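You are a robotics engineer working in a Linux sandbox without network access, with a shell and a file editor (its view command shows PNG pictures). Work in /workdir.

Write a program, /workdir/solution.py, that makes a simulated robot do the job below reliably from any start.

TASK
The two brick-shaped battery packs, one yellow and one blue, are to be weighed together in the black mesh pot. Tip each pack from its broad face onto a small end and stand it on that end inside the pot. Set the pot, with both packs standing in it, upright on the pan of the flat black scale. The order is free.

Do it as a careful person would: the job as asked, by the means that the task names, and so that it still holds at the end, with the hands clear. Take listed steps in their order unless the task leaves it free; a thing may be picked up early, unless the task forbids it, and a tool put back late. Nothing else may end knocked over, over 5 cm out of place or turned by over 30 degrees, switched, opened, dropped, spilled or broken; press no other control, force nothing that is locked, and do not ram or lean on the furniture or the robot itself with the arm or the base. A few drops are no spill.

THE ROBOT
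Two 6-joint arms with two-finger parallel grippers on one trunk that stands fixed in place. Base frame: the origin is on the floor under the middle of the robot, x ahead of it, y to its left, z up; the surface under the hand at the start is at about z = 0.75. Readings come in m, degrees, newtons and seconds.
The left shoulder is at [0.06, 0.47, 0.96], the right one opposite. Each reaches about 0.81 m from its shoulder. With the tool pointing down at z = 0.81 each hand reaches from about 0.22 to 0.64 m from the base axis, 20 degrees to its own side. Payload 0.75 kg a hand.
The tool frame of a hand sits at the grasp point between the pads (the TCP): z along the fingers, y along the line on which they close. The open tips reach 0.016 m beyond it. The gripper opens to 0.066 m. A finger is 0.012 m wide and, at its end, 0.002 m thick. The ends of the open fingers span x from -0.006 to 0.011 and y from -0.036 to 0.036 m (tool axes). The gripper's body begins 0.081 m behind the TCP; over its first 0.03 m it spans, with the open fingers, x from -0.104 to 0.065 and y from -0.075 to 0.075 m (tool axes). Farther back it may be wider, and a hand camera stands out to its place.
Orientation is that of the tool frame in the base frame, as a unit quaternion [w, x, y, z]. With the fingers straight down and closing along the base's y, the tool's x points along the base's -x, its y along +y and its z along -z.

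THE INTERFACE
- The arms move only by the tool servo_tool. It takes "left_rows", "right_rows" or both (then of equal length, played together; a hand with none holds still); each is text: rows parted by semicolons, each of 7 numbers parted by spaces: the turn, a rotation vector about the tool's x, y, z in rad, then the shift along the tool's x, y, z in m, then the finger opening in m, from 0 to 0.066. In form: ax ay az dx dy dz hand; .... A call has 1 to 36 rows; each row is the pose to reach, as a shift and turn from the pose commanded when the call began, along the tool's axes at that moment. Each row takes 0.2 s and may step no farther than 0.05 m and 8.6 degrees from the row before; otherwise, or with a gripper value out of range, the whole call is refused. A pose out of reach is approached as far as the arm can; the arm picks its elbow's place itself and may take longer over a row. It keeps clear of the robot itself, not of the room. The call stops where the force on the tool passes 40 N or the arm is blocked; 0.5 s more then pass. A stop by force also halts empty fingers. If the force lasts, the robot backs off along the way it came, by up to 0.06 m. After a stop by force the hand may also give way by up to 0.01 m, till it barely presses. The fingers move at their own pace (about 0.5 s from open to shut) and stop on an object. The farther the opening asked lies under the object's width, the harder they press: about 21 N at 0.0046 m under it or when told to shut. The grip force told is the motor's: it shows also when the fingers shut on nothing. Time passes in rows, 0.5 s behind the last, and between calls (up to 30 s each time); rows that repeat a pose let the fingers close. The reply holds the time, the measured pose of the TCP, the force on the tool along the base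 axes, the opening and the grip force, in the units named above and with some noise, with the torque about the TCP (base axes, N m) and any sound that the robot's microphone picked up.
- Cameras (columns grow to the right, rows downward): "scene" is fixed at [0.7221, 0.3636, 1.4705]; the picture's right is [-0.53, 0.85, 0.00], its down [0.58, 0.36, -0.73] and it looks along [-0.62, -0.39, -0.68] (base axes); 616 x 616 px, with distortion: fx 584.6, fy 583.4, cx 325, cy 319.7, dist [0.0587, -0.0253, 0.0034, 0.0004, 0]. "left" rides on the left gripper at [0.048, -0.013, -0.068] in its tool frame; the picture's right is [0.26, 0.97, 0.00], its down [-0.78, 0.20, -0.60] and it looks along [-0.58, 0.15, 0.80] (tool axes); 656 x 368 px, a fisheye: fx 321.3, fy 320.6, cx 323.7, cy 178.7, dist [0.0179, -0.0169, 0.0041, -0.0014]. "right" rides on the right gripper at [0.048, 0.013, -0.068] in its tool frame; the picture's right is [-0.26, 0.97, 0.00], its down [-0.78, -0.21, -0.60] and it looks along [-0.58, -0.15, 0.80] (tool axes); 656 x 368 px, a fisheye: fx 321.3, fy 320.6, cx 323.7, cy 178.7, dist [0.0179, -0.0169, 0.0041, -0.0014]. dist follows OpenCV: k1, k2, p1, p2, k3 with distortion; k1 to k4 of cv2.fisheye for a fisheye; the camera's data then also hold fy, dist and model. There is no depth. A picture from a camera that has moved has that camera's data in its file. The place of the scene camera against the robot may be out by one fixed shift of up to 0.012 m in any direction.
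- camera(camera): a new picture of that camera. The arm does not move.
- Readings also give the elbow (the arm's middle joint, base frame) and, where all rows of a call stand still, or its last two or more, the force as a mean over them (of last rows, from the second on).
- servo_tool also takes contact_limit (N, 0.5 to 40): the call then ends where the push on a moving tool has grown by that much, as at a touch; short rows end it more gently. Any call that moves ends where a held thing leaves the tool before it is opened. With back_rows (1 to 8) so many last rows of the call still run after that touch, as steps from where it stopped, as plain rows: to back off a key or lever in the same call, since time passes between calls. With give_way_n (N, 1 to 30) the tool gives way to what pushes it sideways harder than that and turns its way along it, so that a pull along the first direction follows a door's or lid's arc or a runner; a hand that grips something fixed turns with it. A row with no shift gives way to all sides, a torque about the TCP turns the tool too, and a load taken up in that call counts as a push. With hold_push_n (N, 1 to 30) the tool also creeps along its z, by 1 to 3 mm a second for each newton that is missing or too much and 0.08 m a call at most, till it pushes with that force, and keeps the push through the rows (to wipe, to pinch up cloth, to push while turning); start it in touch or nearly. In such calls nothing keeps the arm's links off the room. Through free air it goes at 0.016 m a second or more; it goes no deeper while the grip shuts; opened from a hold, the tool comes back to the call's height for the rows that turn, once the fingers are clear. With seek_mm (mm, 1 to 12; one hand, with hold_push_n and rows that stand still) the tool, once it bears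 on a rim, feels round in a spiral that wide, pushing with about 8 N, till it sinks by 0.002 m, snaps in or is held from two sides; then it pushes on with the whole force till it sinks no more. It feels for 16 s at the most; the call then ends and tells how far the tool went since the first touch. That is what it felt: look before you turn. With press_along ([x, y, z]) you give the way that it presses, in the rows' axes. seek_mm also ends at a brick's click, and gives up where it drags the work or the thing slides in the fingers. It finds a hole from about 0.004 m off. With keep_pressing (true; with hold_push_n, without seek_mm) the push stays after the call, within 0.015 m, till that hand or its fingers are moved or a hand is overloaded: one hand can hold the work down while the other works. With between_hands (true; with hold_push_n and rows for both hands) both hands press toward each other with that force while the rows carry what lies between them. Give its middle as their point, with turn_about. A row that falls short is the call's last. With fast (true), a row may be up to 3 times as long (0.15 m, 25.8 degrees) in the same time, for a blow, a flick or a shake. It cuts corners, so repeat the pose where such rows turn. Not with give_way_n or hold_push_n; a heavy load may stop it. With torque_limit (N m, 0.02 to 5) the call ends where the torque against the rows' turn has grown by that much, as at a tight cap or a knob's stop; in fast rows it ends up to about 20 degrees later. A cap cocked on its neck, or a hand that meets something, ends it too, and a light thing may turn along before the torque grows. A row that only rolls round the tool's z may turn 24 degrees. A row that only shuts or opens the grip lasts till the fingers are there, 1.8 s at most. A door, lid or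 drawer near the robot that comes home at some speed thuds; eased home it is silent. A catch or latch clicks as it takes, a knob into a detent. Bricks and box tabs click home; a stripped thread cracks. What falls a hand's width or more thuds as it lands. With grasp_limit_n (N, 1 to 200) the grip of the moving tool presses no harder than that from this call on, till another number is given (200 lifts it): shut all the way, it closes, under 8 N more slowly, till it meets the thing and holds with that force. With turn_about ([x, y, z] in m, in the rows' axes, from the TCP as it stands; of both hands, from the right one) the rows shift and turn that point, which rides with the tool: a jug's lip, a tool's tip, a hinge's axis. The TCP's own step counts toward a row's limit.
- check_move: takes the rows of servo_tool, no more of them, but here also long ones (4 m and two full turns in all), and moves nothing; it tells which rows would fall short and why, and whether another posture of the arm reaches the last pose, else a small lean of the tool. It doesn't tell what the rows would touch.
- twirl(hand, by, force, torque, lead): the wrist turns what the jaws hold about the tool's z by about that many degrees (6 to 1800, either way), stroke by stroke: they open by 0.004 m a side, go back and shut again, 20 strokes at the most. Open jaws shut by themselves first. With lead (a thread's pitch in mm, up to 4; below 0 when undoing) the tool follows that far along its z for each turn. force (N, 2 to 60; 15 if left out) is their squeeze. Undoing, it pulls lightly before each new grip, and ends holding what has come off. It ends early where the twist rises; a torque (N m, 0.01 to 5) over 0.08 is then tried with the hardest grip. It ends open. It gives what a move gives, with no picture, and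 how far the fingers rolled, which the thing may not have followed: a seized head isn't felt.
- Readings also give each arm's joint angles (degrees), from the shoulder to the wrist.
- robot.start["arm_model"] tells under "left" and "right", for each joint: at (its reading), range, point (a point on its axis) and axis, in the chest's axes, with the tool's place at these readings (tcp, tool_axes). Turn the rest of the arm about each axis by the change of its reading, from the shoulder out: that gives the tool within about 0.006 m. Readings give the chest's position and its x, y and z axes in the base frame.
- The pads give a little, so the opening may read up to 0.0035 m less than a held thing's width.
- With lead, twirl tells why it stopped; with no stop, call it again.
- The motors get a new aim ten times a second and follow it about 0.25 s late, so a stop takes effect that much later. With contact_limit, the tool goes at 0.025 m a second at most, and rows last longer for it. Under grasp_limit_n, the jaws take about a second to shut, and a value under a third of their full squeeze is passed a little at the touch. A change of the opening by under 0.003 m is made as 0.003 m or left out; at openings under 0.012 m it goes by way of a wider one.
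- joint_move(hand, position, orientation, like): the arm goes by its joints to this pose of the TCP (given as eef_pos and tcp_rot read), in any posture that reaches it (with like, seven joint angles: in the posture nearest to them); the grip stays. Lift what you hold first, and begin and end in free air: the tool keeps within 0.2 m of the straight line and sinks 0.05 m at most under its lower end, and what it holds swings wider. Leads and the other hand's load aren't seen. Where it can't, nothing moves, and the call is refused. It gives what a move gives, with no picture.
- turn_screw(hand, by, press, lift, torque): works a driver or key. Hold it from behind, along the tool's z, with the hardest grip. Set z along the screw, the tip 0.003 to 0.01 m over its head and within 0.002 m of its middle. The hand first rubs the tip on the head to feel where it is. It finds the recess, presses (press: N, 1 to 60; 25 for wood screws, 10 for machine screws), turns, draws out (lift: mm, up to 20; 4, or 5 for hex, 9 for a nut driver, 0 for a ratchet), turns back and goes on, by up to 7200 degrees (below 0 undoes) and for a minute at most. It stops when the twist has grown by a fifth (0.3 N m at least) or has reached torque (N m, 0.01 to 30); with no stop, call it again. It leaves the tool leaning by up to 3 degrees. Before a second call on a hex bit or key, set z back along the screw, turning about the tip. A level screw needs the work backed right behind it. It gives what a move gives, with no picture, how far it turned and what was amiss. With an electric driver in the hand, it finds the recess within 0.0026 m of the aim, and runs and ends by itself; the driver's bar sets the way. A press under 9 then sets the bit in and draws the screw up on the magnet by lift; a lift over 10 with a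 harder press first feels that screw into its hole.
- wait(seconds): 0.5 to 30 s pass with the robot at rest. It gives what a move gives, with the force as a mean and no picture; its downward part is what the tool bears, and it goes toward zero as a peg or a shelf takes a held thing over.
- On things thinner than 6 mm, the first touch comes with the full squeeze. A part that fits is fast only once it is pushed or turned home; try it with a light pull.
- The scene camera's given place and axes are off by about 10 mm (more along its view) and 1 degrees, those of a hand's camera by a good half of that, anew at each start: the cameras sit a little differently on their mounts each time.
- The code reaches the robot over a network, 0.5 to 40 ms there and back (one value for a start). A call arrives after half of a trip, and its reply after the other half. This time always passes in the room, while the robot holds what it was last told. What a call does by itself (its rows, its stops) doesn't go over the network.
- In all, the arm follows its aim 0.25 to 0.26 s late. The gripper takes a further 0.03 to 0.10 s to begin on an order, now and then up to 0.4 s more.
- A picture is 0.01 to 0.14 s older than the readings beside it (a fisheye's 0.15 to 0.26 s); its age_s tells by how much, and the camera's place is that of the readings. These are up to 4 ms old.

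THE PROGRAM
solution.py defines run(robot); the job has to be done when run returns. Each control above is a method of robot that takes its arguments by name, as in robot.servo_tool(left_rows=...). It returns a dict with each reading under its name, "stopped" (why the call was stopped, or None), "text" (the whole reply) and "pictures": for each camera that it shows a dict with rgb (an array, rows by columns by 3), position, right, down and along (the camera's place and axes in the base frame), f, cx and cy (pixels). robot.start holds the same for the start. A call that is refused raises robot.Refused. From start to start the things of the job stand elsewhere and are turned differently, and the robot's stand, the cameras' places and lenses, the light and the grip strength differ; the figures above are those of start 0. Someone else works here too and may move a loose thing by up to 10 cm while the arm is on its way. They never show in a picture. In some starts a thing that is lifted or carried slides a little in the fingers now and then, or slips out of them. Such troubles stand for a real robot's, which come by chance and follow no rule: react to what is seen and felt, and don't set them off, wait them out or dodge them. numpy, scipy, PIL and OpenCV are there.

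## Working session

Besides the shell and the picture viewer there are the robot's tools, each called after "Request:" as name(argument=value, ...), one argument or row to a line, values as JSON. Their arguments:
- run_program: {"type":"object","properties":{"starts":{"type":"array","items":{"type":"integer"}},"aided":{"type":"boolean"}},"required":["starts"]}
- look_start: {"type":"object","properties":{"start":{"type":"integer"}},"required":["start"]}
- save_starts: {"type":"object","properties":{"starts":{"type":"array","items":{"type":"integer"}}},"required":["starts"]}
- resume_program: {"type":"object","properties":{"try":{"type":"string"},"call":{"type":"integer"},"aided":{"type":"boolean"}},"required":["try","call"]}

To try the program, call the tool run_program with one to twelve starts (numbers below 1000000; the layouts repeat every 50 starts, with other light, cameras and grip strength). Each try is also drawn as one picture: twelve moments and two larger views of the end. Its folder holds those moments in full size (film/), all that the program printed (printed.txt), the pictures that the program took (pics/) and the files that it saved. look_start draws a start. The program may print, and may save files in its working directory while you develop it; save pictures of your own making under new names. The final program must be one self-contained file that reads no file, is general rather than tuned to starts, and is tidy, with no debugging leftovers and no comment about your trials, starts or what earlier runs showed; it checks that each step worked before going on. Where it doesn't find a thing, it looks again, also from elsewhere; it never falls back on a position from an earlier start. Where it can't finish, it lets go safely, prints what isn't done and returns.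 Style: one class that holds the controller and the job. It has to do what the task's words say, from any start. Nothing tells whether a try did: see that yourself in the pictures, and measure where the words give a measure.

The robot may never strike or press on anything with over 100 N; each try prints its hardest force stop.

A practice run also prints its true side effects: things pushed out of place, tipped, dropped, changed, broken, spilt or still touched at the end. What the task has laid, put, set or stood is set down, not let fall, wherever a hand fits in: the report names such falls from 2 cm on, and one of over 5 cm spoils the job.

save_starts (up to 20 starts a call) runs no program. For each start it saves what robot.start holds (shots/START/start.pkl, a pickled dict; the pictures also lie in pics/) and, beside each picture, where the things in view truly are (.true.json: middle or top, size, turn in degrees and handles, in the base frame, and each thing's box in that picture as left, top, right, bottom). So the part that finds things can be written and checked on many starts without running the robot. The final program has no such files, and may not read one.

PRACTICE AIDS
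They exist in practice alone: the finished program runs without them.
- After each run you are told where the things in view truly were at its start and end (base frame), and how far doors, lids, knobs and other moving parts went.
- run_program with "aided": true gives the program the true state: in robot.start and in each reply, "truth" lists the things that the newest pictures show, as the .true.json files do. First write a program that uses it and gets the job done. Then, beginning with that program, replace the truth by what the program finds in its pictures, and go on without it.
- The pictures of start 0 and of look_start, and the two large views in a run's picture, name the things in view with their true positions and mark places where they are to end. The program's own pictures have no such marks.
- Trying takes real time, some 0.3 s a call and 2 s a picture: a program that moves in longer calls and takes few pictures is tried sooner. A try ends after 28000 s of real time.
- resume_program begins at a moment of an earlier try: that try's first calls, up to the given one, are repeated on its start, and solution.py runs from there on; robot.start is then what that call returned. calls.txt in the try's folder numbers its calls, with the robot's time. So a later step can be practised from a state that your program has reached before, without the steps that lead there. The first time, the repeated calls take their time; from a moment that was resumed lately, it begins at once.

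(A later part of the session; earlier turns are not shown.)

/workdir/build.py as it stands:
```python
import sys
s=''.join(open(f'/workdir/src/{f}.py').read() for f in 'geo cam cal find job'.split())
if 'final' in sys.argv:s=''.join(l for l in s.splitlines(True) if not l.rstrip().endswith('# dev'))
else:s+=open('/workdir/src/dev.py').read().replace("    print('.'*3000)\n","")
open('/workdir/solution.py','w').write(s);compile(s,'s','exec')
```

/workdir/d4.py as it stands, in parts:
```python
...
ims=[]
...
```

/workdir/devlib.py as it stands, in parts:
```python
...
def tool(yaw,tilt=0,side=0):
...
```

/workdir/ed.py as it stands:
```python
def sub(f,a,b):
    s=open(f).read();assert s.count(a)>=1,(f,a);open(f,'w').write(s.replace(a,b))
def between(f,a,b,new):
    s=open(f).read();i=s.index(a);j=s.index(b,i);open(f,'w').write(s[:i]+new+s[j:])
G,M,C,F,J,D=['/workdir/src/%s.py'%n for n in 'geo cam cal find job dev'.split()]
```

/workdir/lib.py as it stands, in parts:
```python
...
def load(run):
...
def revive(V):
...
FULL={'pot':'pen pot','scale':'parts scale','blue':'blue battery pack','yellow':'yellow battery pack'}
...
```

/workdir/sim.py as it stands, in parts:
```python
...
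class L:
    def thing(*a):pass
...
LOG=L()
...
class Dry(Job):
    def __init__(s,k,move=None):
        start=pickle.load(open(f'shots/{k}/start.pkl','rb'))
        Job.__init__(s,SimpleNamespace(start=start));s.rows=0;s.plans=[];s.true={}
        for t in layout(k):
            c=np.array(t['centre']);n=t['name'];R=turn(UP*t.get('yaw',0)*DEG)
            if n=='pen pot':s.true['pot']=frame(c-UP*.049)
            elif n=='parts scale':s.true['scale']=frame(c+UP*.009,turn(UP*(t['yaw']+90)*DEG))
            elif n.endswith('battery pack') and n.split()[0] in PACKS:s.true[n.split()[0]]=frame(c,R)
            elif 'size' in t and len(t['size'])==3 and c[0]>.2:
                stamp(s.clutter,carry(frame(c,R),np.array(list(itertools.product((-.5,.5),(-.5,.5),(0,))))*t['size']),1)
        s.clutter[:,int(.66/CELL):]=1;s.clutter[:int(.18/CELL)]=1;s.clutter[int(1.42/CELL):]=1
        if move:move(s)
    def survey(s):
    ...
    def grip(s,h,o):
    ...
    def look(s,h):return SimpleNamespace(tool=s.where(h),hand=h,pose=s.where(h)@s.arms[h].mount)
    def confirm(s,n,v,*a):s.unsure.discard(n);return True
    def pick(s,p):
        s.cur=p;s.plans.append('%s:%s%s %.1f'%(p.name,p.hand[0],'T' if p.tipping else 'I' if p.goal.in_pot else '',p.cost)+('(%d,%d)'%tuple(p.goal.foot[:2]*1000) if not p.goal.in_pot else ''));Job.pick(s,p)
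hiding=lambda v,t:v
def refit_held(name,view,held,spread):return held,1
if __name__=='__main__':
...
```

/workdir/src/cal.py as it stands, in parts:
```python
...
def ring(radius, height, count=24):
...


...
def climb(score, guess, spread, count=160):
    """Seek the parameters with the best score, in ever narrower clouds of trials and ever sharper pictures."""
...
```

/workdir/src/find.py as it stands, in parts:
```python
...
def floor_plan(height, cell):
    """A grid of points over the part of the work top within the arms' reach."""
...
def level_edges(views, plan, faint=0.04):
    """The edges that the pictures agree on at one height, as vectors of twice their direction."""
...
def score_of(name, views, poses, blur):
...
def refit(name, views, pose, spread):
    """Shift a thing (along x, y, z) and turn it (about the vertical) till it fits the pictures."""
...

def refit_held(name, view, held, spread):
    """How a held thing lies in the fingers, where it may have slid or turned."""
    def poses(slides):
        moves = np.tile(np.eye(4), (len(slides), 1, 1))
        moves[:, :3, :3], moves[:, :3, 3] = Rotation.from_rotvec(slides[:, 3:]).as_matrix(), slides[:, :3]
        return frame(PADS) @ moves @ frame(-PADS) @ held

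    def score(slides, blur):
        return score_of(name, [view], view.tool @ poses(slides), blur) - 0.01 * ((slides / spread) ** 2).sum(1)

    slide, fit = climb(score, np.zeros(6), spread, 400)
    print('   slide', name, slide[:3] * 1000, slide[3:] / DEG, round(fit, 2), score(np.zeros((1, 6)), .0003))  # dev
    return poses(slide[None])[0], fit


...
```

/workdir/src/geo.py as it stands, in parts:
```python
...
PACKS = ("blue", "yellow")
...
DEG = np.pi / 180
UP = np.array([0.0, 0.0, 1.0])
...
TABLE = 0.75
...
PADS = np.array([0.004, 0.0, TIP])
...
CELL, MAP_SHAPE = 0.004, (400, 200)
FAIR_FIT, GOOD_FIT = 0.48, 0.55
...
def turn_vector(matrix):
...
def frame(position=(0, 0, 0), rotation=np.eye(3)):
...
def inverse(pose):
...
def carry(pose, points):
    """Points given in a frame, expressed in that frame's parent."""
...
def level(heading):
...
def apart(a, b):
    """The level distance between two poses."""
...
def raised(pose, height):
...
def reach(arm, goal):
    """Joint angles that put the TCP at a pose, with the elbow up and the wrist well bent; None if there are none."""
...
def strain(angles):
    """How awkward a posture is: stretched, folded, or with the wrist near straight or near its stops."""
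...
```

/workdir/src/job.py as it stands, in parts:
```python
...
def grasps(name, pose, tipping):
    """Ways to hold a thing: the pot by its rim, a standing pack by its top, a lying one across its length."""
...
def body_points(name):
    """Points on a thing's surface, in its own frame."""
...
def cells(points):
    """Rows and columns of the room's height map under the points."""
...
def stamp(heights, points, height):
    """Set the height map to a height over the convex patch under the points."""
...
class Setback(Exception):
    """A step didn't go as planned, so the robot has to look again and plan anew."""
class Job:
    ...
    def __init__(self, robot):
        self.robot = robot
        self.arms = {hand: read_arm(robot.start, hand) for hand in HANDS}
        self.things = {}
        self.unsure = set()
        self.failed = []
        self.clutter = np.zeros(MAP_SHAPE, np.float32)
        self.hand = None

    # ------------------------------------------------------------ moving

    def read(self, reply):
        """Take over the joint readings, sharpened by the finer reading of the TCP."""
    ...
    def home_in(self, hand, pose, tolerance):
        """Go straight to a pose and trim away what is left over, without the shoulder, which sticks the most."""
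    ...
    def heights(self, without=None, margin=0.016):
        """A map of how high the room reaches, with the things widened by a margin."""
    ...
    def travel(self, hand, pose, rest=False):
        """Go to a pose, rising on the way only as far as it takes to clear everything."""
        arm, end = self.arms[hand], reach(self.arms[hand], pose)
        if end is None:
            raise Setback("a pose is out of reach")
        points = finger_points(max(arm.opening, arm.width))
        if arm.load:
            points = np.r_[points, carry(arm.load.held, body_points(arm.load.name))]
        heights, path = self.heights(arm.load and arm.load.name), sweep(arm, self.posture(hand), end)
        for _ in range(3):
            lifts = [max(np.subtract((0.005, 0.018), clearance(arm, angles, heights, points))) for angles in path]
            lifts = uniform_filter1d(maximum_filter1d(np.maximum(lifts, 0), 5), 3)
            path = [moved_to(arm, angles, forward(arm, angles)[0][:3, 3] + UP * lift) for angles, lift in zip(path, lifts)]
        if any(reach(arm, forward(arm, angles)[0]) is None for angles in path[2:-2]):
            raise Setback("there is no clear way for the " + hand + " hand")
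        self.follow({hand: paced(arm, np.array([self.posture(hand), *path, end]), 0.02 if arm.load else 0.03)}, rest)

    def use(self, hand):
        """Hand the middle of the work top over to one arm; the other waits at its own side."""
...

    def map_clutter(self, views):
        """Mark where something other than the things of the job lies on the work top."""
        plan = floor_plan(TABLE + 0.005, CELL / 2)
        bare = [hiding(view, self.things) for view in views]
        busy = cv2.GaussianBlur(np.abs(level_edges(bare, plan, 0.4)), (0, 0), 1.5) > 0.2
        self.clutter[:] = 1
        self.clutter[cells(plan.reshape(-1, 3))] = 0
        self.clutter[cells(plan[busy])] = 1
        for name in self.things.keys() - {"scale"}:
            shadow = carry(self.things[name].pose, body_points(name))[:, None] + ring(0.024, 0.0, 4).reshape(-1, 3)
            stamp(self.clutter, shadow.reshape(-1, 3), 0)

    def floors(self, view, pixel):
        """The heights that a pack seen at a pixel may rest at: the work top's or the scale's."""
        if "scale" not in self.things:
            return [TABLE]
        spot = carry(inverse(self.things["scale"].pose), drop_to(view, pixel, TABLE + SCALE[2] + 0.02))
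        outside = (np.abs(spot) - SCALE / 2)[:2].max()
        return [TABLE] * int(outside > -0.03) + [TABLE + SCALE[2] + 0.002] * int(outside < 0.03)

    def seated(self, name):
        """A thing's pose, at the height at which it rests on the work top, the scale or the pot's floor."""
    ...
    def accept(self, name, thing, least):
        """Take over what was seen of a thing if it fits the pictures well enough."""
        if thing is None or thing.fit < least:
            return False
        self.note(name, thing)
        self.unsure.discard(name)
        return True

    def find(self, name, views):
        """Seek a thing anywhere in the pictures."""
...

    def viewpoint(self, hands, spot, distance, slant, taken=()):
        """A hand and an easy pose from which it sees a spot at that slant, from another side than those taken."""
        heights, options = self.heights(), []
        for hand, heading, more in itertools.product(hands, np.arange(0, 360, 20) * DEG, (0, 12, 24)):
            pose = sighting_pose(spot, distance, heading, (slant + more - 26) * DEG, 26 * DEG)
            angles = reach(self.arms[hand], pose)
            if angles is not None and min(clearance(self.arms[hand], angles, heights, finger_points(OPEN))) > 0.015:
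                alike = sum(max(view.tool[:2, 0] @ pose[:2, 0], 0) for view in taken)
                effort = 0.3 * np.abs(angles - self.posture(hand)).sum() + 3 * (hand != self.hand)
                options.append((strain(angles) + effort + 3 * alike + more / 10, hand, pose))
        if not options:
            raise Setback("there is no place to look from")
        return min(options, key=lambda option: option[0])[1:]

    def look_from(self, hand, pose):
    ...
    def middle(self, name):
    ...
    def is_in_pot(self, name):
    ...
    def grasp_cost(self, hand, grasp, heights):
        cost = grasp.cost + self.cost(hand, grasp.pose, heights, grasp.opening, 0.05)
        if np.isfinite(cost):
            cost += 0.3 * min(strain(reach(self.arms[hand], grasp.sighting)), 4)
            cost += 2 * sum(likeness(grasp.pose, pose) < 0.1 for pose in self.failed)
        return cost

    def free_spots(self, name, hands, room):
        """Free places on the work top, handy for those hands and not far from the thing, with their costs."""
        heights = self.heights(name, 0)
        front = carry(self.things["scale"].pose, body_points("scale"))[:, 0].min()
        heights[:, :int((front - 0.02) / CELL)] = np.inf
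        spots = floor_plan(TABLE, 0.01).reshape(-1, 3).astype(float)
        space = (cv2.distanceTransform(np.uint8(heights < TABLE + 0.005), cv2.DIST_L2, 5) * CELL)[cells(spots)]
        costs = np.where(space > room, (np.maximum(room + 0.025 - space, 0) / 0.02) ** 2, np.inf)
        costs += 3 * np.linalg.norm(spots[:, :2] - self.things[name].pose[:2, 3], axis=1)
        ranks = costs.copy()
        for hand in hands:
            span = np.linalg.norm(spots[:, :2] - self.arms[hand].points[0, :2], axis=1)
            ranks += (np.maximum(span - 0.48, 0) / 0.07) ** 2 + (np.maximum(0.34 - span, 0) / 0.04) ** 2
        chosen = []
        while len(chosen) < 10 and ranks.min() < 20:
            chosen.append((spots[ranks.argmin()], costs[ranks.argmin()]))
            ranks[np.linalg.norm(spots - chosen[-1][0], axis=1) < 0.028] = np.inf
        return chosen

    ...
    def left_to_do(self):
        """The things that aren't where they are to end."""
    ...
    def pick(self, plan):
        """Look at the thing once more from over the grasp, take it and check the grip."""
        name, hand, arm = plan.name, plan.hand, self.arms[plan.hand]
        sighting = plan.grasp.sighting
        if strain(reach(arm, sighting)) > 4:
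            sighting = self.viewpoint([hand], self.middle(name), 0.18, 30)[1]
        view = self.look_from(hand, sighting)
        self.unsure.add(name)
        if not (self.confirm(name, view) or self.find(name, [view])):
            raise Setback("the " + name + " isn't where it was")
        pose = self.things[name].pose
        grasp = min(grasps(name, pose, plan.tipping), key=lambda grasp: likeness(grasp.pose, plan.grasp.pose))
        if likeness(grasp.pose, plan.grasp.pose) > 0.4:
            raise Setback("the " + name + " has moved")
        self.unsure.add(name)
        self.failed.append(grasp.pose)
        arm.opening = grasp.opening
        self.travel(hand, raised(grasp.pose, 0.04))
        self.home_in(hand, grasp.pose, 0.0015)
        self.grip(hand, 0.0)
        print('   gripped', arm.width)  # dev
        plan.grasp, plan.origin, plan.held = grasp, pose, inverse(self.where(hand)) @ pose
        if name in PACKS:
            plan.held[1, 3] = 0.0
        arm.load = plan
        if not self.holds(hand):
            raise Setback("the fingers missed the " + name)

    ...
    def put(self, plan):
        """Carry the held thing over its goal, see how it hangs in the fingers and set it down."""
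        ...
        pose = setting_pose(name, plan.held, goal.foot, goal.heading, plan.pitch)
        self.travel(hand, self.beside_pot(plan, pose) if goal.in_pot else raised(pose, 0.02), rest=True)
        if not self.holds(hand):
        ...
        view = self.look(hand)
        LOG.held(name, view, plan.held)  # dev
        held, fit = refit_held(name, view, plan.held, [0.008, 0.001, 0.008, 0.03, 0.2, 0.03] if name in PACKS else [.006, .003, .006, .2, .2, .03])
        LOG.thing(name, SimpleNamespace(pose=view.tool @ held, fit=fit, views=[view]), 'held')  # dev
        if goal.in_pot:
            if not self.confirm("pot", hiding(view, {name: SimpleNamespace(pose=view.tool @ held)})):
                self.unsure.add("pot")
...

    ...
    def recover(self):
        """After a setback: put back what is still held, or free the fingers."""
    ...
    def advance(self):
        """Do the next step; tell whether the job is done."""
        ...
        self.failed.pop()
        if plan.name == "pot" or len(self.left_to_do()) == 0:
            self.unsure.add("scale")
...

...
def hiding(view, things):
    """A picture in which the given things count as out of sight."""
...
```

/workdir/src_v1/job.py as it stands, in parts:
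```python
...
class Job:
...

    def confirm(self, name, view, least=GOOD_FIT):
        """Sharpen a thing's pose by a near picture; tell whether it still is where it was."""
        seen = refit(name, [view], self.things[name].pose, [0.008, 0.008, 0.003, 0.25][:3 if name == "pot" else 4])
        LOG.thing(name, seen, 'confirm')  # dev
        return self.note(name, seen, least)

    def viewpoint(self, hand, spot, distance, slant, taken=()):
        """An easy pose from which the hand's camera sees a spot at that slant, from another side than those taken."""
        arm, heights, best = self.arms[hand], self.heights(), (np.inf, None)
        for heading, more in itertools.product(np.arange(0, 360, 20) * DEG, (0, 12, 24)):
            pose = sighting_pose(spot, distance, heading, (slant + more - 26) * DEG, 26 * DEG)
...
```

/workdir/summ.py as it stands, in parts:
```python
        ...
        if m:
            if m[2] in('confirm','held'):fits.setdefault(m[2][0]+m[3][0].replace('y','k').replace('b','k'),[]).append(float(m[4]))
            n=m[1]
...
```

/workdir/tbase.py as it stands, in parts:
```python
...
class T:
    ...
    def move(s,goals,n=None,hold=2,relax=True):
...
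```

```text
truly, at the end (base frame, m): yellow battery pack middle [0.386, -0.133, 0.807], turned 59.0 degrees; pen pot top [0.368, -0.121, 0.772], turned -36.0 degrees; blue battery pack middle [0.354, -0.112, 0.807], turned 59.0 degrees; pen pot middle [0.368, -0.121, 0.817], turned -36.0 degrees; parts scale pan top [0.368, -0.12, 0.768], turned -90.0 degrees; vented cover middle [0.369, 0.671, 0.796], turned -90.0 degrees; drone frame middle [0.365, 0.687, 0.78], turned -90.0 degrees; parts scale tare button middle [0.264, -0.175, 0.769], slid to -0.0 (shut 0.0, open 0.002); keypad point key middle [0.574, 0.42, 0.755], slid to -0.0 (shut 0.0, open 0.001); keypad enter key middle [0.584, 0.401, 0.756], slid to -0.0 (shut 0.0, open 0.001); parts scale middle [0.35, -0.12, 0.759], turned -90.0 degrees; wireless mouse middle [0.614, 0.357, 0.765], turned -87.0 degrees; brushless motor middle [0.498, 0.168, 0.762], turned -70.0 degrees; mouse menu button middle [0.64, 0.347, 0.767], slid to -0.0 (shut 0.0, open 0.001); wireless keyboard middle [0.612, 0.598, 0.755], turned -88.0 degrees
truly, parts that move: parts scale tare button slides from 0 (shut) to 2 (open) mm: -0 at the start, -0 to -0 on the way, -0 at the end; keypad enter key slides from 0 (shut) to 1 (open) mm: -0 at the start, -0 to -0 on the way, -0 at the end; keypad point key slides from 0 (shut) to 1 (open) mm: -0 at the start, -0 to -0 on the way, -0 at the end; mouse menu button slides from 0 (shut) to 1 (open) mm: -0 at the start, -0 to -0 on the way, -0 at the end; throttle dial turns from 0 (shut) to 180 (open) degrees: 0 at the start, 0 to 0 on the way, 0 at the end; printer door turns from 0 (shut) to 115 (open) degrees: 0 at the start, 0 to 0 on the way, 0 at the end; alcohol spray trigger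 turns from 0 (shut) to 20 (open) degrees: -0 at the start, -0 to -0 on the way, -0 at the end; keypad zero key slides from 0 (shut) to 1 (open) mm: -0 at the start, -0 to -0 on the way, -0 at the end
                                                                                                                                                                                                                                                                                                                                                                                                                                                                                                                                                                                                                                                                                                                                                                                                                                                                                                                                                                                                                                                                                                                                                                                                                                                                                                                                                                                                                                                                                                                                                                                                                                                                                                                                                                                                                                                                                                                                                                                                                                                                                                                                                                                                                                                                                       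                                                                                                                                                                                                                                                                                                           .

start 10: the program ran to its end; ended at 401 s after 193 calls; force stops 0; side effects: none; picture: runs/017_start10/film.png
truly, at the start (base frame, m): yellow battery pack middle [0.345, -0.383, 0.76], turned -22.0 degrees; pen pot top [0.275, 0.207, 0.754], turned -7.0 degrees; blue battery pack middle [0.356, 0.333, 0.76], turned 175.0 degrees; pen pot middle [0.275, 0.207, 0.799], turned -7.0 degrees; parts scale pan top [0.368, -0.12, 0.768], turned -90.0 degrees; brushless motor middle [0.498, 0.168, 0.762], turned -70.0 degrees; parts scale tare button middle [0.264, -0.175, 0.769], slid to -0.0 (shut 0.0, open 0.002); parts scale middle [0.35, -0.12, 0.759], turned -90.0 degrees; brushless motor middle [0.512, 0.119, 0.762], turned -25.0 degrees; brushless motor middle [0.549, 0.166, 0.762], turned 60.0 degrees; brushless motor middle [0.531, 0.074, 0.762], turned -170.0 degrees; orange propeller middle [0.505, 0.025, 0.753], turned -62.0 degrees; wireless mouse middle [0.614, 0.357, 0.765], turned -87.0 degrees; insulating tape middle [0.632, 0.275, 0.759], turned -90.0 degrees; keypad enter key middle [0.584, 0.401, 0.756], slid to -0.0 (shut 0.0, open 0.001); keypad point key middle [0.574, 0.42, 0.755], slid to -0.0 (shut 0.0, open 0.001)
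truly, at the end (base frame, m): yellow battery pack middle [0.383, -0.127, 0.807], turned 88.0 degrees; pen pot top [0.369, -0.118, 0.772], turned -25.0 degrees; blue battery pack middle [0.353, -0.107, 0.807], turned -92.0 degrees; pen pot middle [0.369, -0.118, 0.817], turned -25.0 degrees; parts scale pan top [0.368, -0.12, 0.768], turned -90.0 degrees; parts scale tare button middle [0.264, -0.175, 0.769], slid to -0.0 (shut 0.0, open 0.002); parts scale middle [0.35, -0.12, 0.759], turned -90.0 degrees; brushless motor middle [0.498, 0.168, 0.762], turned -70.0 degrees; brushless motor middle [0.549, 0.166, 0.762], turned 60.0 degrees
truly, parts that move: parts scale tare button slides from 0 (shut) to 2 (open) mm: -0 at the start, -0 to -0 on the way, -0 at the end; keypad enter key slides from 0 (shut) to 1 (open) mm: -0 at the start, -0 to -0 on the way, -0 at the end; keypad point key slides from 0 (shut) to 1 (open) mm: -0 at the start, -0 to -0 on the way, -0 at the end; mouse menu button slides from 0 (shut) to 1 (open) mm: -0 at the start, -0 to -0 on the way, -0 at the end; mouse main button slides from 0 (shut) to 1 (open) mm: -0 at the start, -0 to -0 on the way, -0 at the end; throttle dial turns from 0 (shut) to 180 (open) degrees: 0 at the start, 0 to 0 on the way, 0 at the end; printer door turns from 0 (shut) to 115 (open) degrees: 0 at the start, 0 to 0 on the way, 0 at the end; alcohol spray trigger turns from 0 (shut) to 20 (open) degrees: -0 at the start, -0 to -0 on the way, -0 at the end
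                                                                                                                                                                                                                                                                                                                                                                                                                                                                                                                                                                                                                                                                                                                                                                                                                                                                                                                                                                                                                                                                                                                                                                                                                                                                                                                                                                                                                                                                                                                                                                                                                                                                                                                                                                                                                                                                                                                                                                                                                                                                                                                                                                                                                                                                                                                                                                                                                                                                                                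                                                                                                  .

start 11: the program ran to its end; ended at 366 s after 178 calls; force stops 0; side effects: none; picture: runs/017_start11/film.png
truly, at the start (base frame, m): yellow battery pack middle [0.469, -0.284, 0.76], turned 80.0 degrees; pen pot top [0.403, 0.227, 0.754], turned -66.0 degrees; blue battery pack middle [0.45, 0.339, 0.76], turned 132.0 degrees; pen pot middle [0.403, 0.227, 0.799], turned -66.0 degrees; parts scale pan top [0.368, -0.07, 0.768], turned -90.0 degrees; parts scale middle [0.35, -0.07, 0.759], turned -90.0 degrees; parts scale tare button middle [0.264, -0.125, 0.769], slid to -0.0 (shut 0.0, open 0.002); orange propeller middle [0.523, 0.027, 0.753], turned 13.0 degrees; brushless motor middle [0.499, 0.218, 0.762], turned -70.0 degrees; orange propeller middle [0.505, 0.075, 0.753], turned -62.0 degrees; brushless motor middle [0.512, 0.169, 0.762], turned -25.0 degrees; brushless motor middle [0.549, 0.216, 0.762], turned 60.0 degrees; brushless motor middle [0.531, 0.124, 0.762], turned -170.0 degrees; usb stick middle [0.593, 0.045, 0.754], turned -75.0 degrees; wireless mouse middle [0.614, 0.407, 0.765], turned -87.0 degrees; insulating tape middle [0.632, 0.325, 0.759], turned -90.0 degrees
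truly, at the end (base frame, m): yellow battery pack middle [0.384, -0.076, 0.807], turned 16.0 degrees; pen pot top [0.367, -0.066, 0.772], turned -98.0 degrees; blue battery pack middle [0.353, -0.056, 0.807], turned -164.0 degrees; pen pot middle [0.367, -0.066, 0.817], turned -98.0 degrees; parts scale pan top [0.368, -0.07, 0.768], turned -90.0 degrees; vented cover middle [0.369, 0.72, 0.796], turned -90.0 degrees; drone frame middle [0.365, 0.737, 0.78], turned -90.0 degrees; brushless motor middle [0.499, 0.218, 0.762], turned -70.0 degrees; keypad enter key middle [0.584, 0.451, 0.756], slid to -0.0 (shut 0.0, open 0.001); parts scale tare button middle [0.264, -0.125, 0.769], slid to -0.0 (shut 0.0, open 0.002); wireless mouse middle [0.614, 0.407, 0.765], turned -87.0 degrees; brushless motor middle [0.512, 0.169, 0.762], turned -25.0 degrees; brushless motor middle [0.549, 0.216, 0.762], turned 60.0 degrees; insulating tape middle [0.632, 0.325, 0.759], turned -90.0 degrees; parts scale middle [0.35, -0.07, 0.759], turned -90.0 degrees; pliers middle [0.583, -0.678, 0.758], turned -22.0 degrees
truly, parts that move: parts scale tare button slides from 0 (shut) to 2 (open) mm: -0 at the start, -0 to -0 on the way, -0 at the end; mouse menu button slides from 0 (shut) to 1 (open) mm: -0 at the start, -0 to -0 on the way, -0 at the end; printer door turns from 0 (shut) to 115 (open) degrees: 0 at the start, 0 to 0 on the way, 0 at the end; throttle dial turns from 0 (shut) to 180 (open) degrees: 0 at the start, 0 to 0 on the way, 0 at the end; alcohol spray trigger turns from 0 (shut) to 20 (open) degrees: -0 at the start, -0 to -0 on the way, -0 at the end; keypad point key slides from 0 (shut) to 1 (open) mm: -0 at the start, -0 to -0 on the way, -0 at the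 end; keypad enter key slides from 0 (shut) to 1 (open) mm: -0 at the start, -0 to -0 on the way, -0 at the end; keypad zero key slides from 0 (shut) to 1 (open) mm: -0 at the start, -0 to -0 on the way, -0 at the end
                                                                                                                                                                                                                                                                                                                                                                                                                                                                                                                                                                                                                                                                                                                                                                                                                                                                                                                                                                                                                                                                                                                                                                                                                                                                                                                                                                                                                                                                                                                                                                                                                                                                                                                                                                                                                                                                                                                                                                                                                                                                                                                                                                                                                                                                      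                                                                                                                                                                                                                                                                                                                            .

start 12: the program ran to its end; ended at 413 s after 197 calls; force stops 0; side effects: none; picture: runs/017_start12/film.png
truly, at the start (base frame, m): yellow battery pack middle [0.361, -0.354, 0.76], turned 102.0 degrees; pen pot top [0.289, 0.156, 0.754], turned 172.0 degrees; blue battery pack middle [0.433, 0.198, 0.76], turned -138.0 degrees; pen pot middle [0.289, 0.156, 0.799], turned 172.0 degrees; parts scale pan top [0.368, -0.12, 0.768], turned -90.0 degrees; parts scale middle [0.35, -0.12, 0.759], turned -90.0 degrees; parts scale tare button middle [0.264, -0.175, 0.769], slid to -0.0 (shut 0.0, open 0.002); orange propeller middle [0.523, -0.023, 0.753], turned 13.0 degrees; orange propeller middle [0.505, 0.025, 0.753], turned -62.0 degrees; usb stick middle [0.593, -0.005, 0.754], turned -75.0 degrees; throttle dial middle [0.682, -0.226, 0.787], turned to 0.0 degrees (shut 0.0, open 180.0); brushless motor middle [0.499, 0.168, 0.762], turned -70.0 degrees; brushless motor middle [0.531, 0.074, 0.762], turned -170.0 degrees; brushless motor middle [0.512, 0.119, 0.762], turned -25.0 degrees; brushless motor middle [0.549, 0.166, 0.762], turned 60.0 degrees; alcohol spray trigger middle [0.754, -0.015, 0.93], turned to -0.0 degrees (shut 0.0, open 20.0)
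truly, at the end (base frame, m): yellow battery pack middle [0.359, -0.108, 0.807], turned 80.0 degrees; pen pot top [0.372, -0.121, 0.772], turned 145.0 degrees; blue battery pack middle [0.386, -0.133, 0.807], turned -100.0 degrees; pen pot middle [0.372, -0.121, 0.817], turned 145.0 degrees; parts scale pan top [0.368, -0.12, 0.768], turned -90.0 degrees; parts scale tare button middle [0.264, -0.175, 0.769], slid to -0.0 (shut 0.0, open 0.002); parts scale middle [0.35, -0.12, 0.759], turned -90.0 degrees; brushless motor middle [0.499, 0.168, 0.762], turned -70.0 degrees; brushless motor middle [0.549, 0.166, 0.762], turned 60.0 degrees
truly, parts that move: parts scale tare button slides from 0 (shut) to 2 (open) mm: -0 at the start, -0 to -0 on the way, -0 at the end; throttle dial turns from 0 (shut) to 180 (open) degrees: 0 at the start, 0 to 0 on the way, 0 at the end; alcohol spray trigger turns from 0 (shut) to 20 (open) degrees: -0 at the start, -0 to -0 on the way, -0 at the end; mouse menu button slides from 0 (shut) to 1 (open) mm: -0 at the start, -0 to -0 on the way, -0 at the end; keypad enter key slides from 0 (shut) to 1 (open) mm: -0 at the start, -0 to -0 on the way, -0 at the end; printer door turns from 0 (shut) to 115 (open) degrees: 0 at the start, 0 to 0 on the way, 0 at the end; keypad point key slides from 0 (shut) to 1 (open) mm: -0 at the start, -0 to -0 on the way, -0 at the end; keypad zero key slides from 0 (shut) to 1 (open) mm: -0 at the start, -0 to -0 on the way, -0 at the end
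                                                                                                                                                                                                                                                                                                                                                                                                                                                                                                                                                                                                                                                                                                                                                                                                                                                                                                                                                                                                                                                                                                                                                                                                                                                                                                                                                                                                                                                                                                                                                                                                                                                                                                                                                                                                                                                                                                                                                                                                                                                                                                                                                                                                                                                                                                                                                                                                                                                                                                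                                                                                                  .
```

```bash
cd /workdir; python summ.py 017; for r in 016_start2 016_start3 016_start4 017_start6; do echo == $r; grep -B7 -A3 '^Setback' runs/$r/printed.txt | grep -v '^   plan' | cut -c1-125 | head -60; done
```

```text
017_start1 Done. peak MB 361 | pr1 bl1 bl2 br0 yr1 yr0 | cp 0.68 hp 0.48 cs 0.43 ck 0.16 hk 0.56
       #104 the blue has moved
017_start6 Done. peak MB 359 | pr2 pr1 pr0 pr0 bl2 br0 br0 br1 yr1 yr0 | cp 0.17 hp 0.53 cs 0.46 ck 0.28 hk 0.61
       #86 the fingers missed the pot
       #171 stopped in row 6 (right hand): the held thing left the tool; the c
       #184 stopped in row 5 (right hand): the held thing left the tool; the c
017_start7 Done. peak MB 358 | pr1 bl7 bl6 br0 yr8 yr7 yr0 | cp 0.66 hp 0.61 cs 0.63 ck 0.60 hk 0.56
017_start8 Done. peak MB 362 | pr3 pr1 bl2 br0 yr1 yr0 | cp 0.16 hp 0.65 cs 0.72 ck 0.53 hk 0.60
       #86 the fingers missed the pot
017_start9 Done. peak MB 357 | pr2 bl2 br1 yr1 yr0 | cp 0.61 hp 0.55 cs 0.69 ck 0.55 hk 0.50
017_start10 Done. peak MB 360 | pl2 pr0 bl2 br0 yr1 yr0 | cp 0.68 hp 0.62 cs 0.42 ck 0.61 hk 0.61
017_start11 Done. peak MB 365 | pl2 bl3 br2 yr1 yr0 | cp 0.66 hp 0.51 cs 0.63 ck 0.54 hk 0.62
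017_start12 Done. peak MB 357 | pl2 pr0 bl2 br0 yr1 yr0 | cp 0.65 hp 0.60 cs 0.48 ck 0.59 hk 0.58
== 016_start2
  #101 t197 confirm pot [301  36 751] up 2 fit 0.65 err [ 0.4 -1.3  2. ] tilt 0
  #101 t197 confirm scale [ 351 -114  769] up 2 fit 0.40 err [1.9 5.9 1.7] tilt 0
      TRUE 103 pen [363  61 799] moved [62 23  0] tilt 0
  #103 t204 confirm scale [ 351 -120  767] up 2 fit 0.75 err [ 1.7 -0.1 -0.2] tilt 0
  #106 t217 confirm pot [292  46 747] up 2 fit 0.24 err [-70.5 -14.7  -3. ] tilt 0
  #106 t217 find [0.49] pot [365  61 748] up 2 fit 0.66 err [ 2.4  0.4 -1.3] tilt 0
Setback: the pot has moved
  #108 t223 confirm pot [363  60 751] up 2 fit 0.64 err [ 0.8 -0.9  1.8] tilt 0
   home [-0.9 -1.2 -3. ] [-0.2  0.1 -0.2] [-0.3  0.1  0.1]
== 016_start3
  #84 t134 found blue [300 344 759] up 2 fit 0.75 err [-4.9  0.5 -0.4] tilt 0
  #84 t134 found yellow [ 472 -293  760] up 2 fit 0.73 err [-6.1 -0.4  0.8] tilt 0
  #87 t176 confirm pot [407 106 748] up 2 fit 0.74 err [-4.7 -0.6 -1.8] tilt 0
   home [-0.9  0.4 -0.3] [-0.   0.1  0.3]
   gripped 0.0
Setback: the fingers missed the pot
      TRUE 95 pen [380  32 799] moved [-32 -75   0] tilt 0
  #95 t189 confirm pot [396 109 752] up 2 fit 0.18 err [16.  77.   2.6] tilt 0
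  #95 t189 find [0.68] pot [374  33 747] up 2 fit 0.73 err [-5.2  1.2 -2.4] tilt 0
== 016_start4
  #84 t135 found blue [516 339 759] up 2 fit 0.72 err [ 3.7 -0.3 -0.1] tilt 0
  #84 t135 found yellow [ 460 -389  760] up 2 fit 0.74 err [2.3 1.1 0.9] tilt 0
  #87 t176 confirm pot [305 164 751] up 2 fit 0.77 err [3.8 0.6 1.5] tilt 0
   home [-0.6  1.  -2. ] [0.2 0.1 0.2] [0.2 0.2 0. ]
   gripped 0.0
Setback: the fingers missed the pot
      TRUE 96 pen [383 161 799] moved [81 -3  0] tilt 0
  #96 t192 confirm pot [308 159 748] up 2 fit 0.26 err [-74.4  -1.1  -1.8] tilt 0
  #96 t192 find [0.56] pot [386 159 745] up 2 fit 0.63 err [ 3.6 -1.5 -5. ] tilt 0
== 017_start6
  #84 t136 found pot [390  83 751] up 2 fit 0.70 err [-1.   0.5  1.4] tilt 0
  #84 t136 found blue [395 245 760] up 2 fit 0.72 err [-2.   0.4  0.5] tilt 0
  #84 t136 found yellow [ 355 -267  760] up 2 fit 0.71 err [-0.1  1.   0.6] tilt 0
  #86 t170 confirm pot [390  84 749] up 2 fit 0.70 err [-1.1  1.6 -0.4] tilt 0
   home [-2.   0.7  1.1] [0.3 0.2 1.8] [ 0.4 -0.2 -0.1]
   gripped 0.0
Setback: the fingers missed the pot
      TRUE 96 pen [325  49 799] moved [-67 -34   0] tilt 0
  #96 t192 confirm pot [398  89 748] up 2 fit 0.17 err [73.2 40.8 -2. ] tilt 0
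  #96 t192 find [0.6] pot [327  50 751] up 2 fit 0.61 err [2.1 1.3 1.7] tilt 0
--
      TRUE 168 blue [280  16 785] moved [ -2   0 -24] tilt 90
  #168 t341 confirm blue [279  16 783] up 0 fit 0.77 err [-1.   0.7 -1.4] tilt 90
  #171 t356 confirm blue [279  16 783] up 0 fit 0.76 err [-0.2  0.8 -1.8] tilt 90
   home [-1.6 -0.1 -0.9] [0.1 1.2 3.1] [0.8 0.9 1.4] [ 0.6 -0.  -0.1]
   gripped 0.0192
   text position: [-0.0, 0.0001, 0.9599] chest axes: [[1.0, 0.0, 0.0], [0.0, 1.0, 0.0], [0.0, 0.0, 1.0]] stopped in row 6 (ri
Setback: stopped in row 6 (right hand): the held thing left the tool; the commanded pose is now the measured one
      TRUE 182 blue [275  15 785] moved [-5 -1  0] tilt 90
  #182 t374 confirm blue [288 -21 782] up 0 fit 0.28 err [ 13.7 -37.   -2.3] tilt 90
  #182 t374 find [0.57 0.57] blue [274  16 783] up 0 fit 0.78 err [-0.7  1.2 -1.9] tilt 90
  #184 t378 confirm blue [274  16 781] up 0 fit 0.77 err [-0.9  1.5 -3.5] tilt 90
   home [-0.3 -0.7 -2.9] [-0.4 -0.5 -0.6] [-0.2  0.2  0.1]
   gripped 0.019
   text position: [-0.0, 0.0001, 0.9599] chest axes: [[1.0, 0.0, 0.0], [0.0, 1.0, 0.0], [0.0, 0.0, 1.0]] stopped in row 5 (ri
Setback: stopped in row 5 (right hand): the held thing left the tool; the commanded pose is now the measured one
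  #194 t394 confirm blue [285  -4 785] up 0 fit 0.32 err [  9.2 -19.9   0.6] tilt 90
  #194 t394 find [0.6  0.51] blue [275  16 782] up 0 fit 0.78 err [-0.6  1.5 -2.1] tilt 90
```

```bash
cd /workdir; cat > e12.py <<'E'
os_=__import__('os');os_.environ['PARTS']='geo cam cal find job'
exec(open('lib.py').read())
R={}
for run in sorted(d for a in sys.argv[1:] for d in glob.glob(f'runs/{a}*')):
    arms,V,T,M,C=pickle.load(open(f'{run}/job.pkl','rb'));V={v.n:v for v in V}
    sc=[p for tag,n,p,f,ns in T if tag=='found' and n=='scale'][0]
    for i,(tag,name,pose,fit,ns) in enumerate(T):
        if tag=='nominal':
            v=V[ns[0]];tt=[t for t in v.truth if t['name']==FULL[name] and 'centre' in t]
            if not tt:continue
            tt=tt[0];_,_,hp,hf,_=T[i+1];c=(0,0,.049*(name=='pot'))
            kind='pot' if name=='pot' else 'top' if abs(v.tool[2,2])>.8 else 'tip'
            tl=lambda p:np.degrees(np.arccos(np.clip(p[2,2],-1,1)))
            d=inverse(v.held)@inverse(v.tool)@hp
            R.setdefault(kind,[]).append([abs(tl(pose)-tt['tilt']),abs(tl(hp)-tt['tilt']),(carry(pose,c)-tt['centre'])[2]*1000,(carry(hp,c)-tt['centre'])[2]*1000,np.linalg.norm(turn_vector(d[:3,:3]))/DEG,np.linalg.norm(d[:3,3])*1000,hf])
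            if name=='pot' and apart(pose,sc)<.05:
                v=revive([v])[0];h=hiding(v,{'pot':SimpleNamespace(pose=hp)});r=refit('scale',[h],sc,[.008,.008,.003,.05]);w=max(refit('scale',[h],frame(level(a)*.04)@sc,[.008,.008,.003,.05]).fit for a in range(6))
                print(run[5:],'scale %.2f wrong %.2f'%(r.fit,w),end='; ')
print()
for k,r in R.items():r=np.array(r);print(k,len(r),'tilt nom/fit, z nom/fit, rot, shift, fit\n mean',np.abs(r).mean(0),'\n max ',np.abs(r).max(0),'minfit',r[:,-1].min())
E
python e12.py 016 017; python d4.py 016_start3 017_start7
```

```text
016_start2 scale 0.33 wrong 0.33; 016_start3 scale 0.46 wrong 0.37; 016_start4 scale 0.33 wrong 0.33; 016_start5 scale 0.33 wrong 0.33; 017_start1 scale 0.32 wrong 0.32; 017_start10 scale 0.33 wrong 0.32; 017_start11 scale 0.34 wrong 0.32; 017_start12 scale 0.31 wrong 0.31; 017_start6 scale 0.34 wrong 0.33; 017_start6 scale 0.36 wrong 0.36; 017_start7 scale 0.47 wrong 0.39; 017_start8 scale 0.36 wrong 0.36; 017_start9 scale 0.44 wrong 0.47; 
pot 18 tilt nom/fit, z nom/fit, rot, shift, fit
 mean [0.8  0.68 2.38 0.73 1.7  4.41 0.62] 
 max  [ 2.72  2.77 14.2   2.18  3.69 12.97  0.75] minfit 0.4764221423559982
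tip 24 tilt nom/fit, z nom/fit, rot, shift, fit
 mean [0.89 2.9  1.06 0.94 3.54 3.15 0.66] 
 max  [ 3.98 10.88  5.38  3.67 10.22 10.74  0.84] minfit 0.5000084092540574
top 24 tilt nom/fit, z nom/fit, rot, shift, fit
 mean [0.68 0.71 1.34 0.98 1.91 2.19 0.69] 
 max  [1.6  1.93 3.12 3.17 5.47 4.59 0.84] minfit 0.5991257399865839
```

View /workdir/m.png

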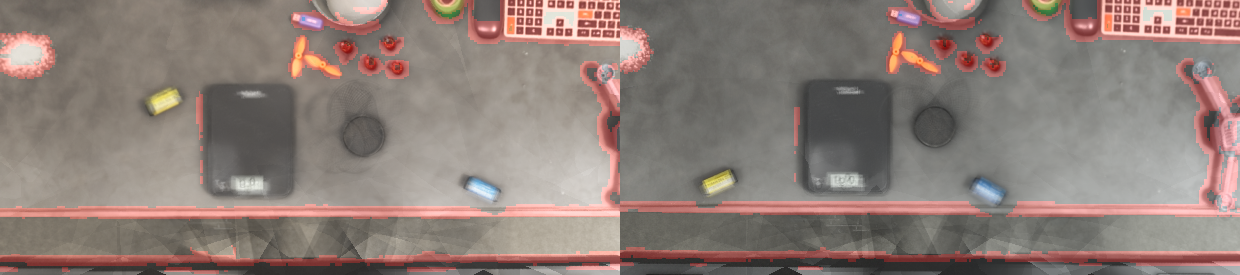

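```bash
cd /workdir; python - <<'E'
exec(open('/workdir/ed.py').read())
between(J,'    def map_clutter','    def floors','''    def map_clutter(self, views):
        """Find the work top's front edge, and mark where something other than the things of the job lies on it."""
        plan = floor_plan(TABLE + 0.005, CELL / 2)
        bare = [hiding(view, self.things) for view in views]
        busy = cv2.GaussianBlur(np.abs(level_edges(bare, plan, 0.4)), (0, 0), 1.5) > 0.2
        depths = plan[0, :, 0]
        self.front = depths[(busy.mean(0) > 0.6) & (depths < 0.4)].max(initial=0.22)
        self.clutter[:] = 1
        self.clutter[cells(plan.reshape(-1, 3))] = 0
        self.clutter[cells(plan[busy & (depths > self.front + 0.008)])] = 1
        print('front', self.front)  # dev
        for name in self.things.keys() - {"scale"}:
            shadow = carry(self.things[name].pose, body_points(name))[:, None] + ring(0.024, 0.0, 4).reshape(-1, 3)
            stamp(self.clutter, shadow.reshape(-1, 3), 0)

''')
sub(J,"        self.hand = None\n\n","        self.front = None\n        self.hand = None\n\n")
sub(J,'''        front = carry(self.things["scale"].pose, body_points("scale"))[:, 0].min()
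        heights[:, :int((front - 0.02) / CELL)] = np.inf
''','''        heights[:, :int(self.front / CELL)] = np.inf
''')
sub('sim.py',"        if move:move(s)","        s.front=s.true['scale'][0,3]-.125 if 'scale' in s.true else .22\n        if move:move(s)")
between(J,'    def pick(','        self.grip(hand, 0.0)','''    def sight(self, plan, pose, least):
        """Look at the thing from a pose near the planned grasp, and fit the grasp to where it is."""
        name, view = plan.name, self.look_from(plan.hand, pose)
        self.unsure.add(name)
        if not (self.confirm(name, view, least) or self.find(name, [view])):
            raise Setback("the " + name + " isn't where it was")
        options = grasps(name, self.things[name].pose, plan.tipping)
        grasp = min(options, key=lambda grasp: mismatch(grasp.pose, plan.grasp.pose))
        if mismatch(grasp.pose, plan.grasp.pose) > 0.4:
            raise Setback("the " + name + " has been moved")
        return grasp

    def pick(self, plan):
        """Look at the thing from near by and again from just over the grasp, take it and check the grip."""
        name, hand, arm = plan.name, plan.hand, self.arms[plan.hand]
        sighting = plan.grasp.sighting
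        if strain(reach(arm, sighting)) > 4:
            sighting = self.viewpoint([hand], self.middle(name), 0.18, 30)[1]
        grasp = self.sight(plan, sighting, GOOD_FIT)
        arm.opening = grasp.opening
        grasp = self.sight(plan, raised(grasp.pose, 0.04), FAIR_FIT)
        pose = self.things[name].pose
        self.unsure.add(name)
        self.failed.append(grasp.pose)
        self.home_in(hand, grasp.pose, 0.0015)
''')
sub(J,'likeness','mismatch')
between(J,'    def confirm(','    def viewpoint','''    def confirm(self, name, view, least=GOOD_FIT):
        """Sharpen a thing's pose by a near picture; tell whether it still is where it was."""
        spread = {"scale": [0.008, 0.008, 0.003, 0.05], "pot": [0.01, 0.01, 0.003]}.get(name, [0.008, 0.008, 0.004, 0.4])
        if name == "scale":
            view = hiding(view, {"pot": self.things["pot"]})
        seen = refit(name, [view], self.seated(name), spread)
        LOG.thing(name, seen, 'confirm' if least == GOOD_FIT else 'near')  # dev
        return self.accept(name, seen, FAIR_FIT if self.is_in_pot(name) else least)

''')
between(J,"        held, fit = refit_held(","        if goal.in_pot:\n            if not self.confirm","""        held, fit = refit_held(name, view, plan.held)
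        LOG.thing(name, SimpleNamespace(pose=view.tool @ held, fit=fit, views=[view]), 'held')  # dev
        if fit > FAIR_FIT:
            plan.held = held
""")
sub(J,"hiding(view, {name: SimpleNamespace(pose=view.tool @ held)})","hiding(view, {name: SimpleNamespace(pose=view.tool @ plan.held)})")
sub(F,'''def refit_held(name, view, held, spread):
    """How a held thing lies in the fingers, where it may have slid or turned."""
''','''def refit_held(name, view, held):
    """How a held thing lies in the fingers, where it may have slid or turned."""
    spread = np.array([0.008, 0.003, 0.01, 0.08, 0.12, 0.02] if name == "pot" else [0.007, 0.001, 0.007, 0.02, 0.06, 0.02])

''')
sub('sim.py','def refit_held(name,view,held,spread)','def refit_held(name,view,held)')
sub(J,"np.subtract((0.005, 0.018), clearance","np.subtract((0.005, 0.024 if arm.load else 0.018), clearance")
sub(J,"else raised(pose, 0.02), rest=True)","else raised(pose, 0.024), rest=True)")
between(J,'        if plan.name == "pot" or len(','def mismatch','''        if plan.name == "pot" or plan.goal.in_pot:
            self.unsure |= {"scale"} - {"scale"} if self.left_to_do() and self.left_to_do() != list(PACKS) else {"scale"}
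        return False

    def run(self):
        setbacks = 0
        for _ in range(30):
            try:
                self.recover()
                if setbacks > 8 or self.advance():
                    break
            except Setback as setback:
                setbacks += 1
                print("Setback:", setback)
        self.use(None)
        print("Not done: " + ", ".join(self.left_to_do()) if self.left_to_do() else "Done.")


''')
between(J,'        if plan.name == "pot" or plan.goal','        return False\n\n    def run','''        rest = self.left_to_do()
        if not rest or (plan.name == "pot" and "pot" not in rest):
            self.unsure.add("scale")
''')
sub('summ.py',"in('confirm','held')","in('confirm','held','near')")
E
cat > e13.py <<'E'
os_=__import__('os');os_.environ['PARTS']='geo cam cal find job'
exec(open('lib.py').read())
import io,contextlib
R={};ims=[]
for run in sorted(d for a in sys.argv[1:] for d in glob.glob(f'runs/{a}*')):
    arms,V,T,M,C=pickle.load(open(f'{run}/job.pkl','rb'));V={v.n:v for v in V}
    for i,(tag,name,pose,fit,ns) in enumerate(T):
        if tag=='nominal':
            v=revive([V[ns[0]]])[0];tt=[t for t in v.truth if t['name']==FULL[name] and 'centre' in t]
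            if not tt:continue
            with contextlib.redirect_stdout(io.StringIO()):h,hf=refit_held(name,v,v.held)
            tt=tt[0];hp=v.tool@h;c=(0,0,.049*(name=='pot'))
            kind='pot' if name=='pot' else 'top' if abs(v.tool[2,2])>.8 else 'tip'
            tl=lambda p:np.degrees(np.arccos(np.clip(p[2,2],-1,1)));d=inverse(v.held)@h
            R.setdefault(kind,[]).append([abs(tl(pose)-tt['tilt']),abs(tl(hp)-tt['tilt']),(carry(pose,c)-tt['centre'])[2]*1000,(carry(hp,c)-tt['centre'])[2]*1000,np.linalg.norm(turn_vector(d[:3,:3]))/DEG,np.linalg.norm(d[:3,3])*1000,hf])
for k,r in R.items():r=np.array(r);print(k,len(r),'mean',np.abs(r).mean(0),' max ',np.abs(r).max(0),'minfit %.2f'%r[:,-1].min())
E
python e13.py 015_start1 016 017; python sim.py 0 11 && python build.py
```

```text
pot 19 mean [0.77 1.28 2.26 1.12 2.21 5.2  0.61]  max  [ 2.72  6.24 14.2  10.18  7.39 14.35  0.74] minfit 0.51
tip 26 mean [1.13 1.27 1.13 0.94 1.21 3.51 0.66]  max  [ 4.34  5.18  5.38  2.1   2.55 12.11  0.84] minfit 0.56
top 31 mean [0.66 0.69 1.77 1.34 1.25 2.74 0.66]  max  [1.6  1.64 6.22 3.77 4.34 8.34 0.84] minfit 0.58
0 OK  pot:r 0.8(368,-120) | blue:lT 1.7(280,29) | blue:rI 0.3 | yellow:rT 1.6(389,-270) | yellow:rI 0.3 584 2s []
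11 OK  pot:l 2.4(368,-70) | blue:lT 3.9(280,70) | blue:rI 2.0 | yellow:rT 1.0(469,-280) | yellow:rI 0.3 588 3s []
```

```bash
cd /workdir; python - <<'E'
exec(open('/workdir/ed.py').read())
between(F,'def refit_held','def find_scale','''def refit_held(name, view, held):
    """How a held thing lies in the fingers, where it may have slid or turned."""
    spread = np.array([0.005, 0.002, 0.005, 0.05, 0.06, 0.01] if name == "pot" else [0.005, 0.001, 0.005, 0.02, 0.06, 0.02])

    def poses(slides):
        moves = np.tile(np.eye(4), (len(slides), 1, 1))
        moves[:, :3, :3], moves[:, :3, 3] = Rotation.from_rotvec(slides[:, 3:]).as_matrix(), slides[:, :3]
        return frame(PADS) @ moves @ frame(-PADS) @ held

    def score(slides, blur):
        oddness = np.hypot(1, slides / spread) - 1
        return score_of(name, [view], view.tool @ poses(slides), blur) - 0.02 * oddness.sum(1)

    guesses = [np.r_[way * slide, 0, 0, 0] for way in (UP, -view.tool[2, :3]) for slide in (0.005, 0.012)]
    slide, fit = max((climb(score, guess, spread, 240) for guess in [np.zeros(6), *guesses]), key=lambda found: found[1])
    print('   slide', name, slide[:3] * 1000, slide[3:] / DEG, round(fit, 2), score(np.zeros((1, 6)), .0003))  # dev
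    return poses(slide[None])[0], fit


''')
E
cat >> e13.py <<'E'
E
sed -i "s/^            R.setdefault/            if np.linalg.norm(d[:3,3])>.006:print(run[5:],v.n,kind,(carry(pose,c)-tt['centre'])*1000,(carry(hp,c)-tt['centre'])*1000,'gauge',(T[0][2][:3,3]-true_pose(V[T[0][4][0]],'scale')[:3,3])*1000,'%.2f'%hf)\n            R.setdefault/" e13.py; python e13.py 015_start1 016 017
```

```text
016_start2 132 tip [ 1.52  0.75 -1.04] [ -0.81 -11.26   1.02] gauge [ 1.7  -0.51  3.11] 0.64
017_start11 148 tip [ 4.59  1.41 -1.18] [1.37 8.38 0.47] gauge [ 1.76  1.95 -1.2 ] 0.62
017_start6 104 pot [-2.46  3.33 14.2 ] [-0.69  1.4   0.78] gauge [-0.74  0.42 -0.84] 0.58
017_start6 125 pot [-1.91  4.87  0.21] [-1.42  1.12 -0.  ] gauge [-0.74  0.42 -0.84] 0.68
017_start8 109 pot [-0.2   4.48 -0.8 ] [-2.79 -0.84 -0.41] gauge [-2.75 -1.7  -0.21] 0.64
pot 19 mean [0.77 0.61 2.26 0.85 1.41 4.19 0.62]  max  [ 2.72  2.73 14.2   2.16  3.22 13.7   0.74] minfit 0.50
tip 26 mean [1.13 1.39 1.13 0.78 1.54 2.82 0.66]  max  [ 4.34  4.25  5.38  2.17  4.53 12.41  0.86] minfit 0.56
top 31 mean [0.66 0.8  1.77 1.21 1.36 2.43 0.67]  max  [1.6  2.05 6.22 5.43 3.77 5.07 0.84] minfit 0.56
```

```bash
cd /workdir; python build.py; rm -rf runs/00[3-9]* runs/01[0-2]*
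```

```text
(no output)
```

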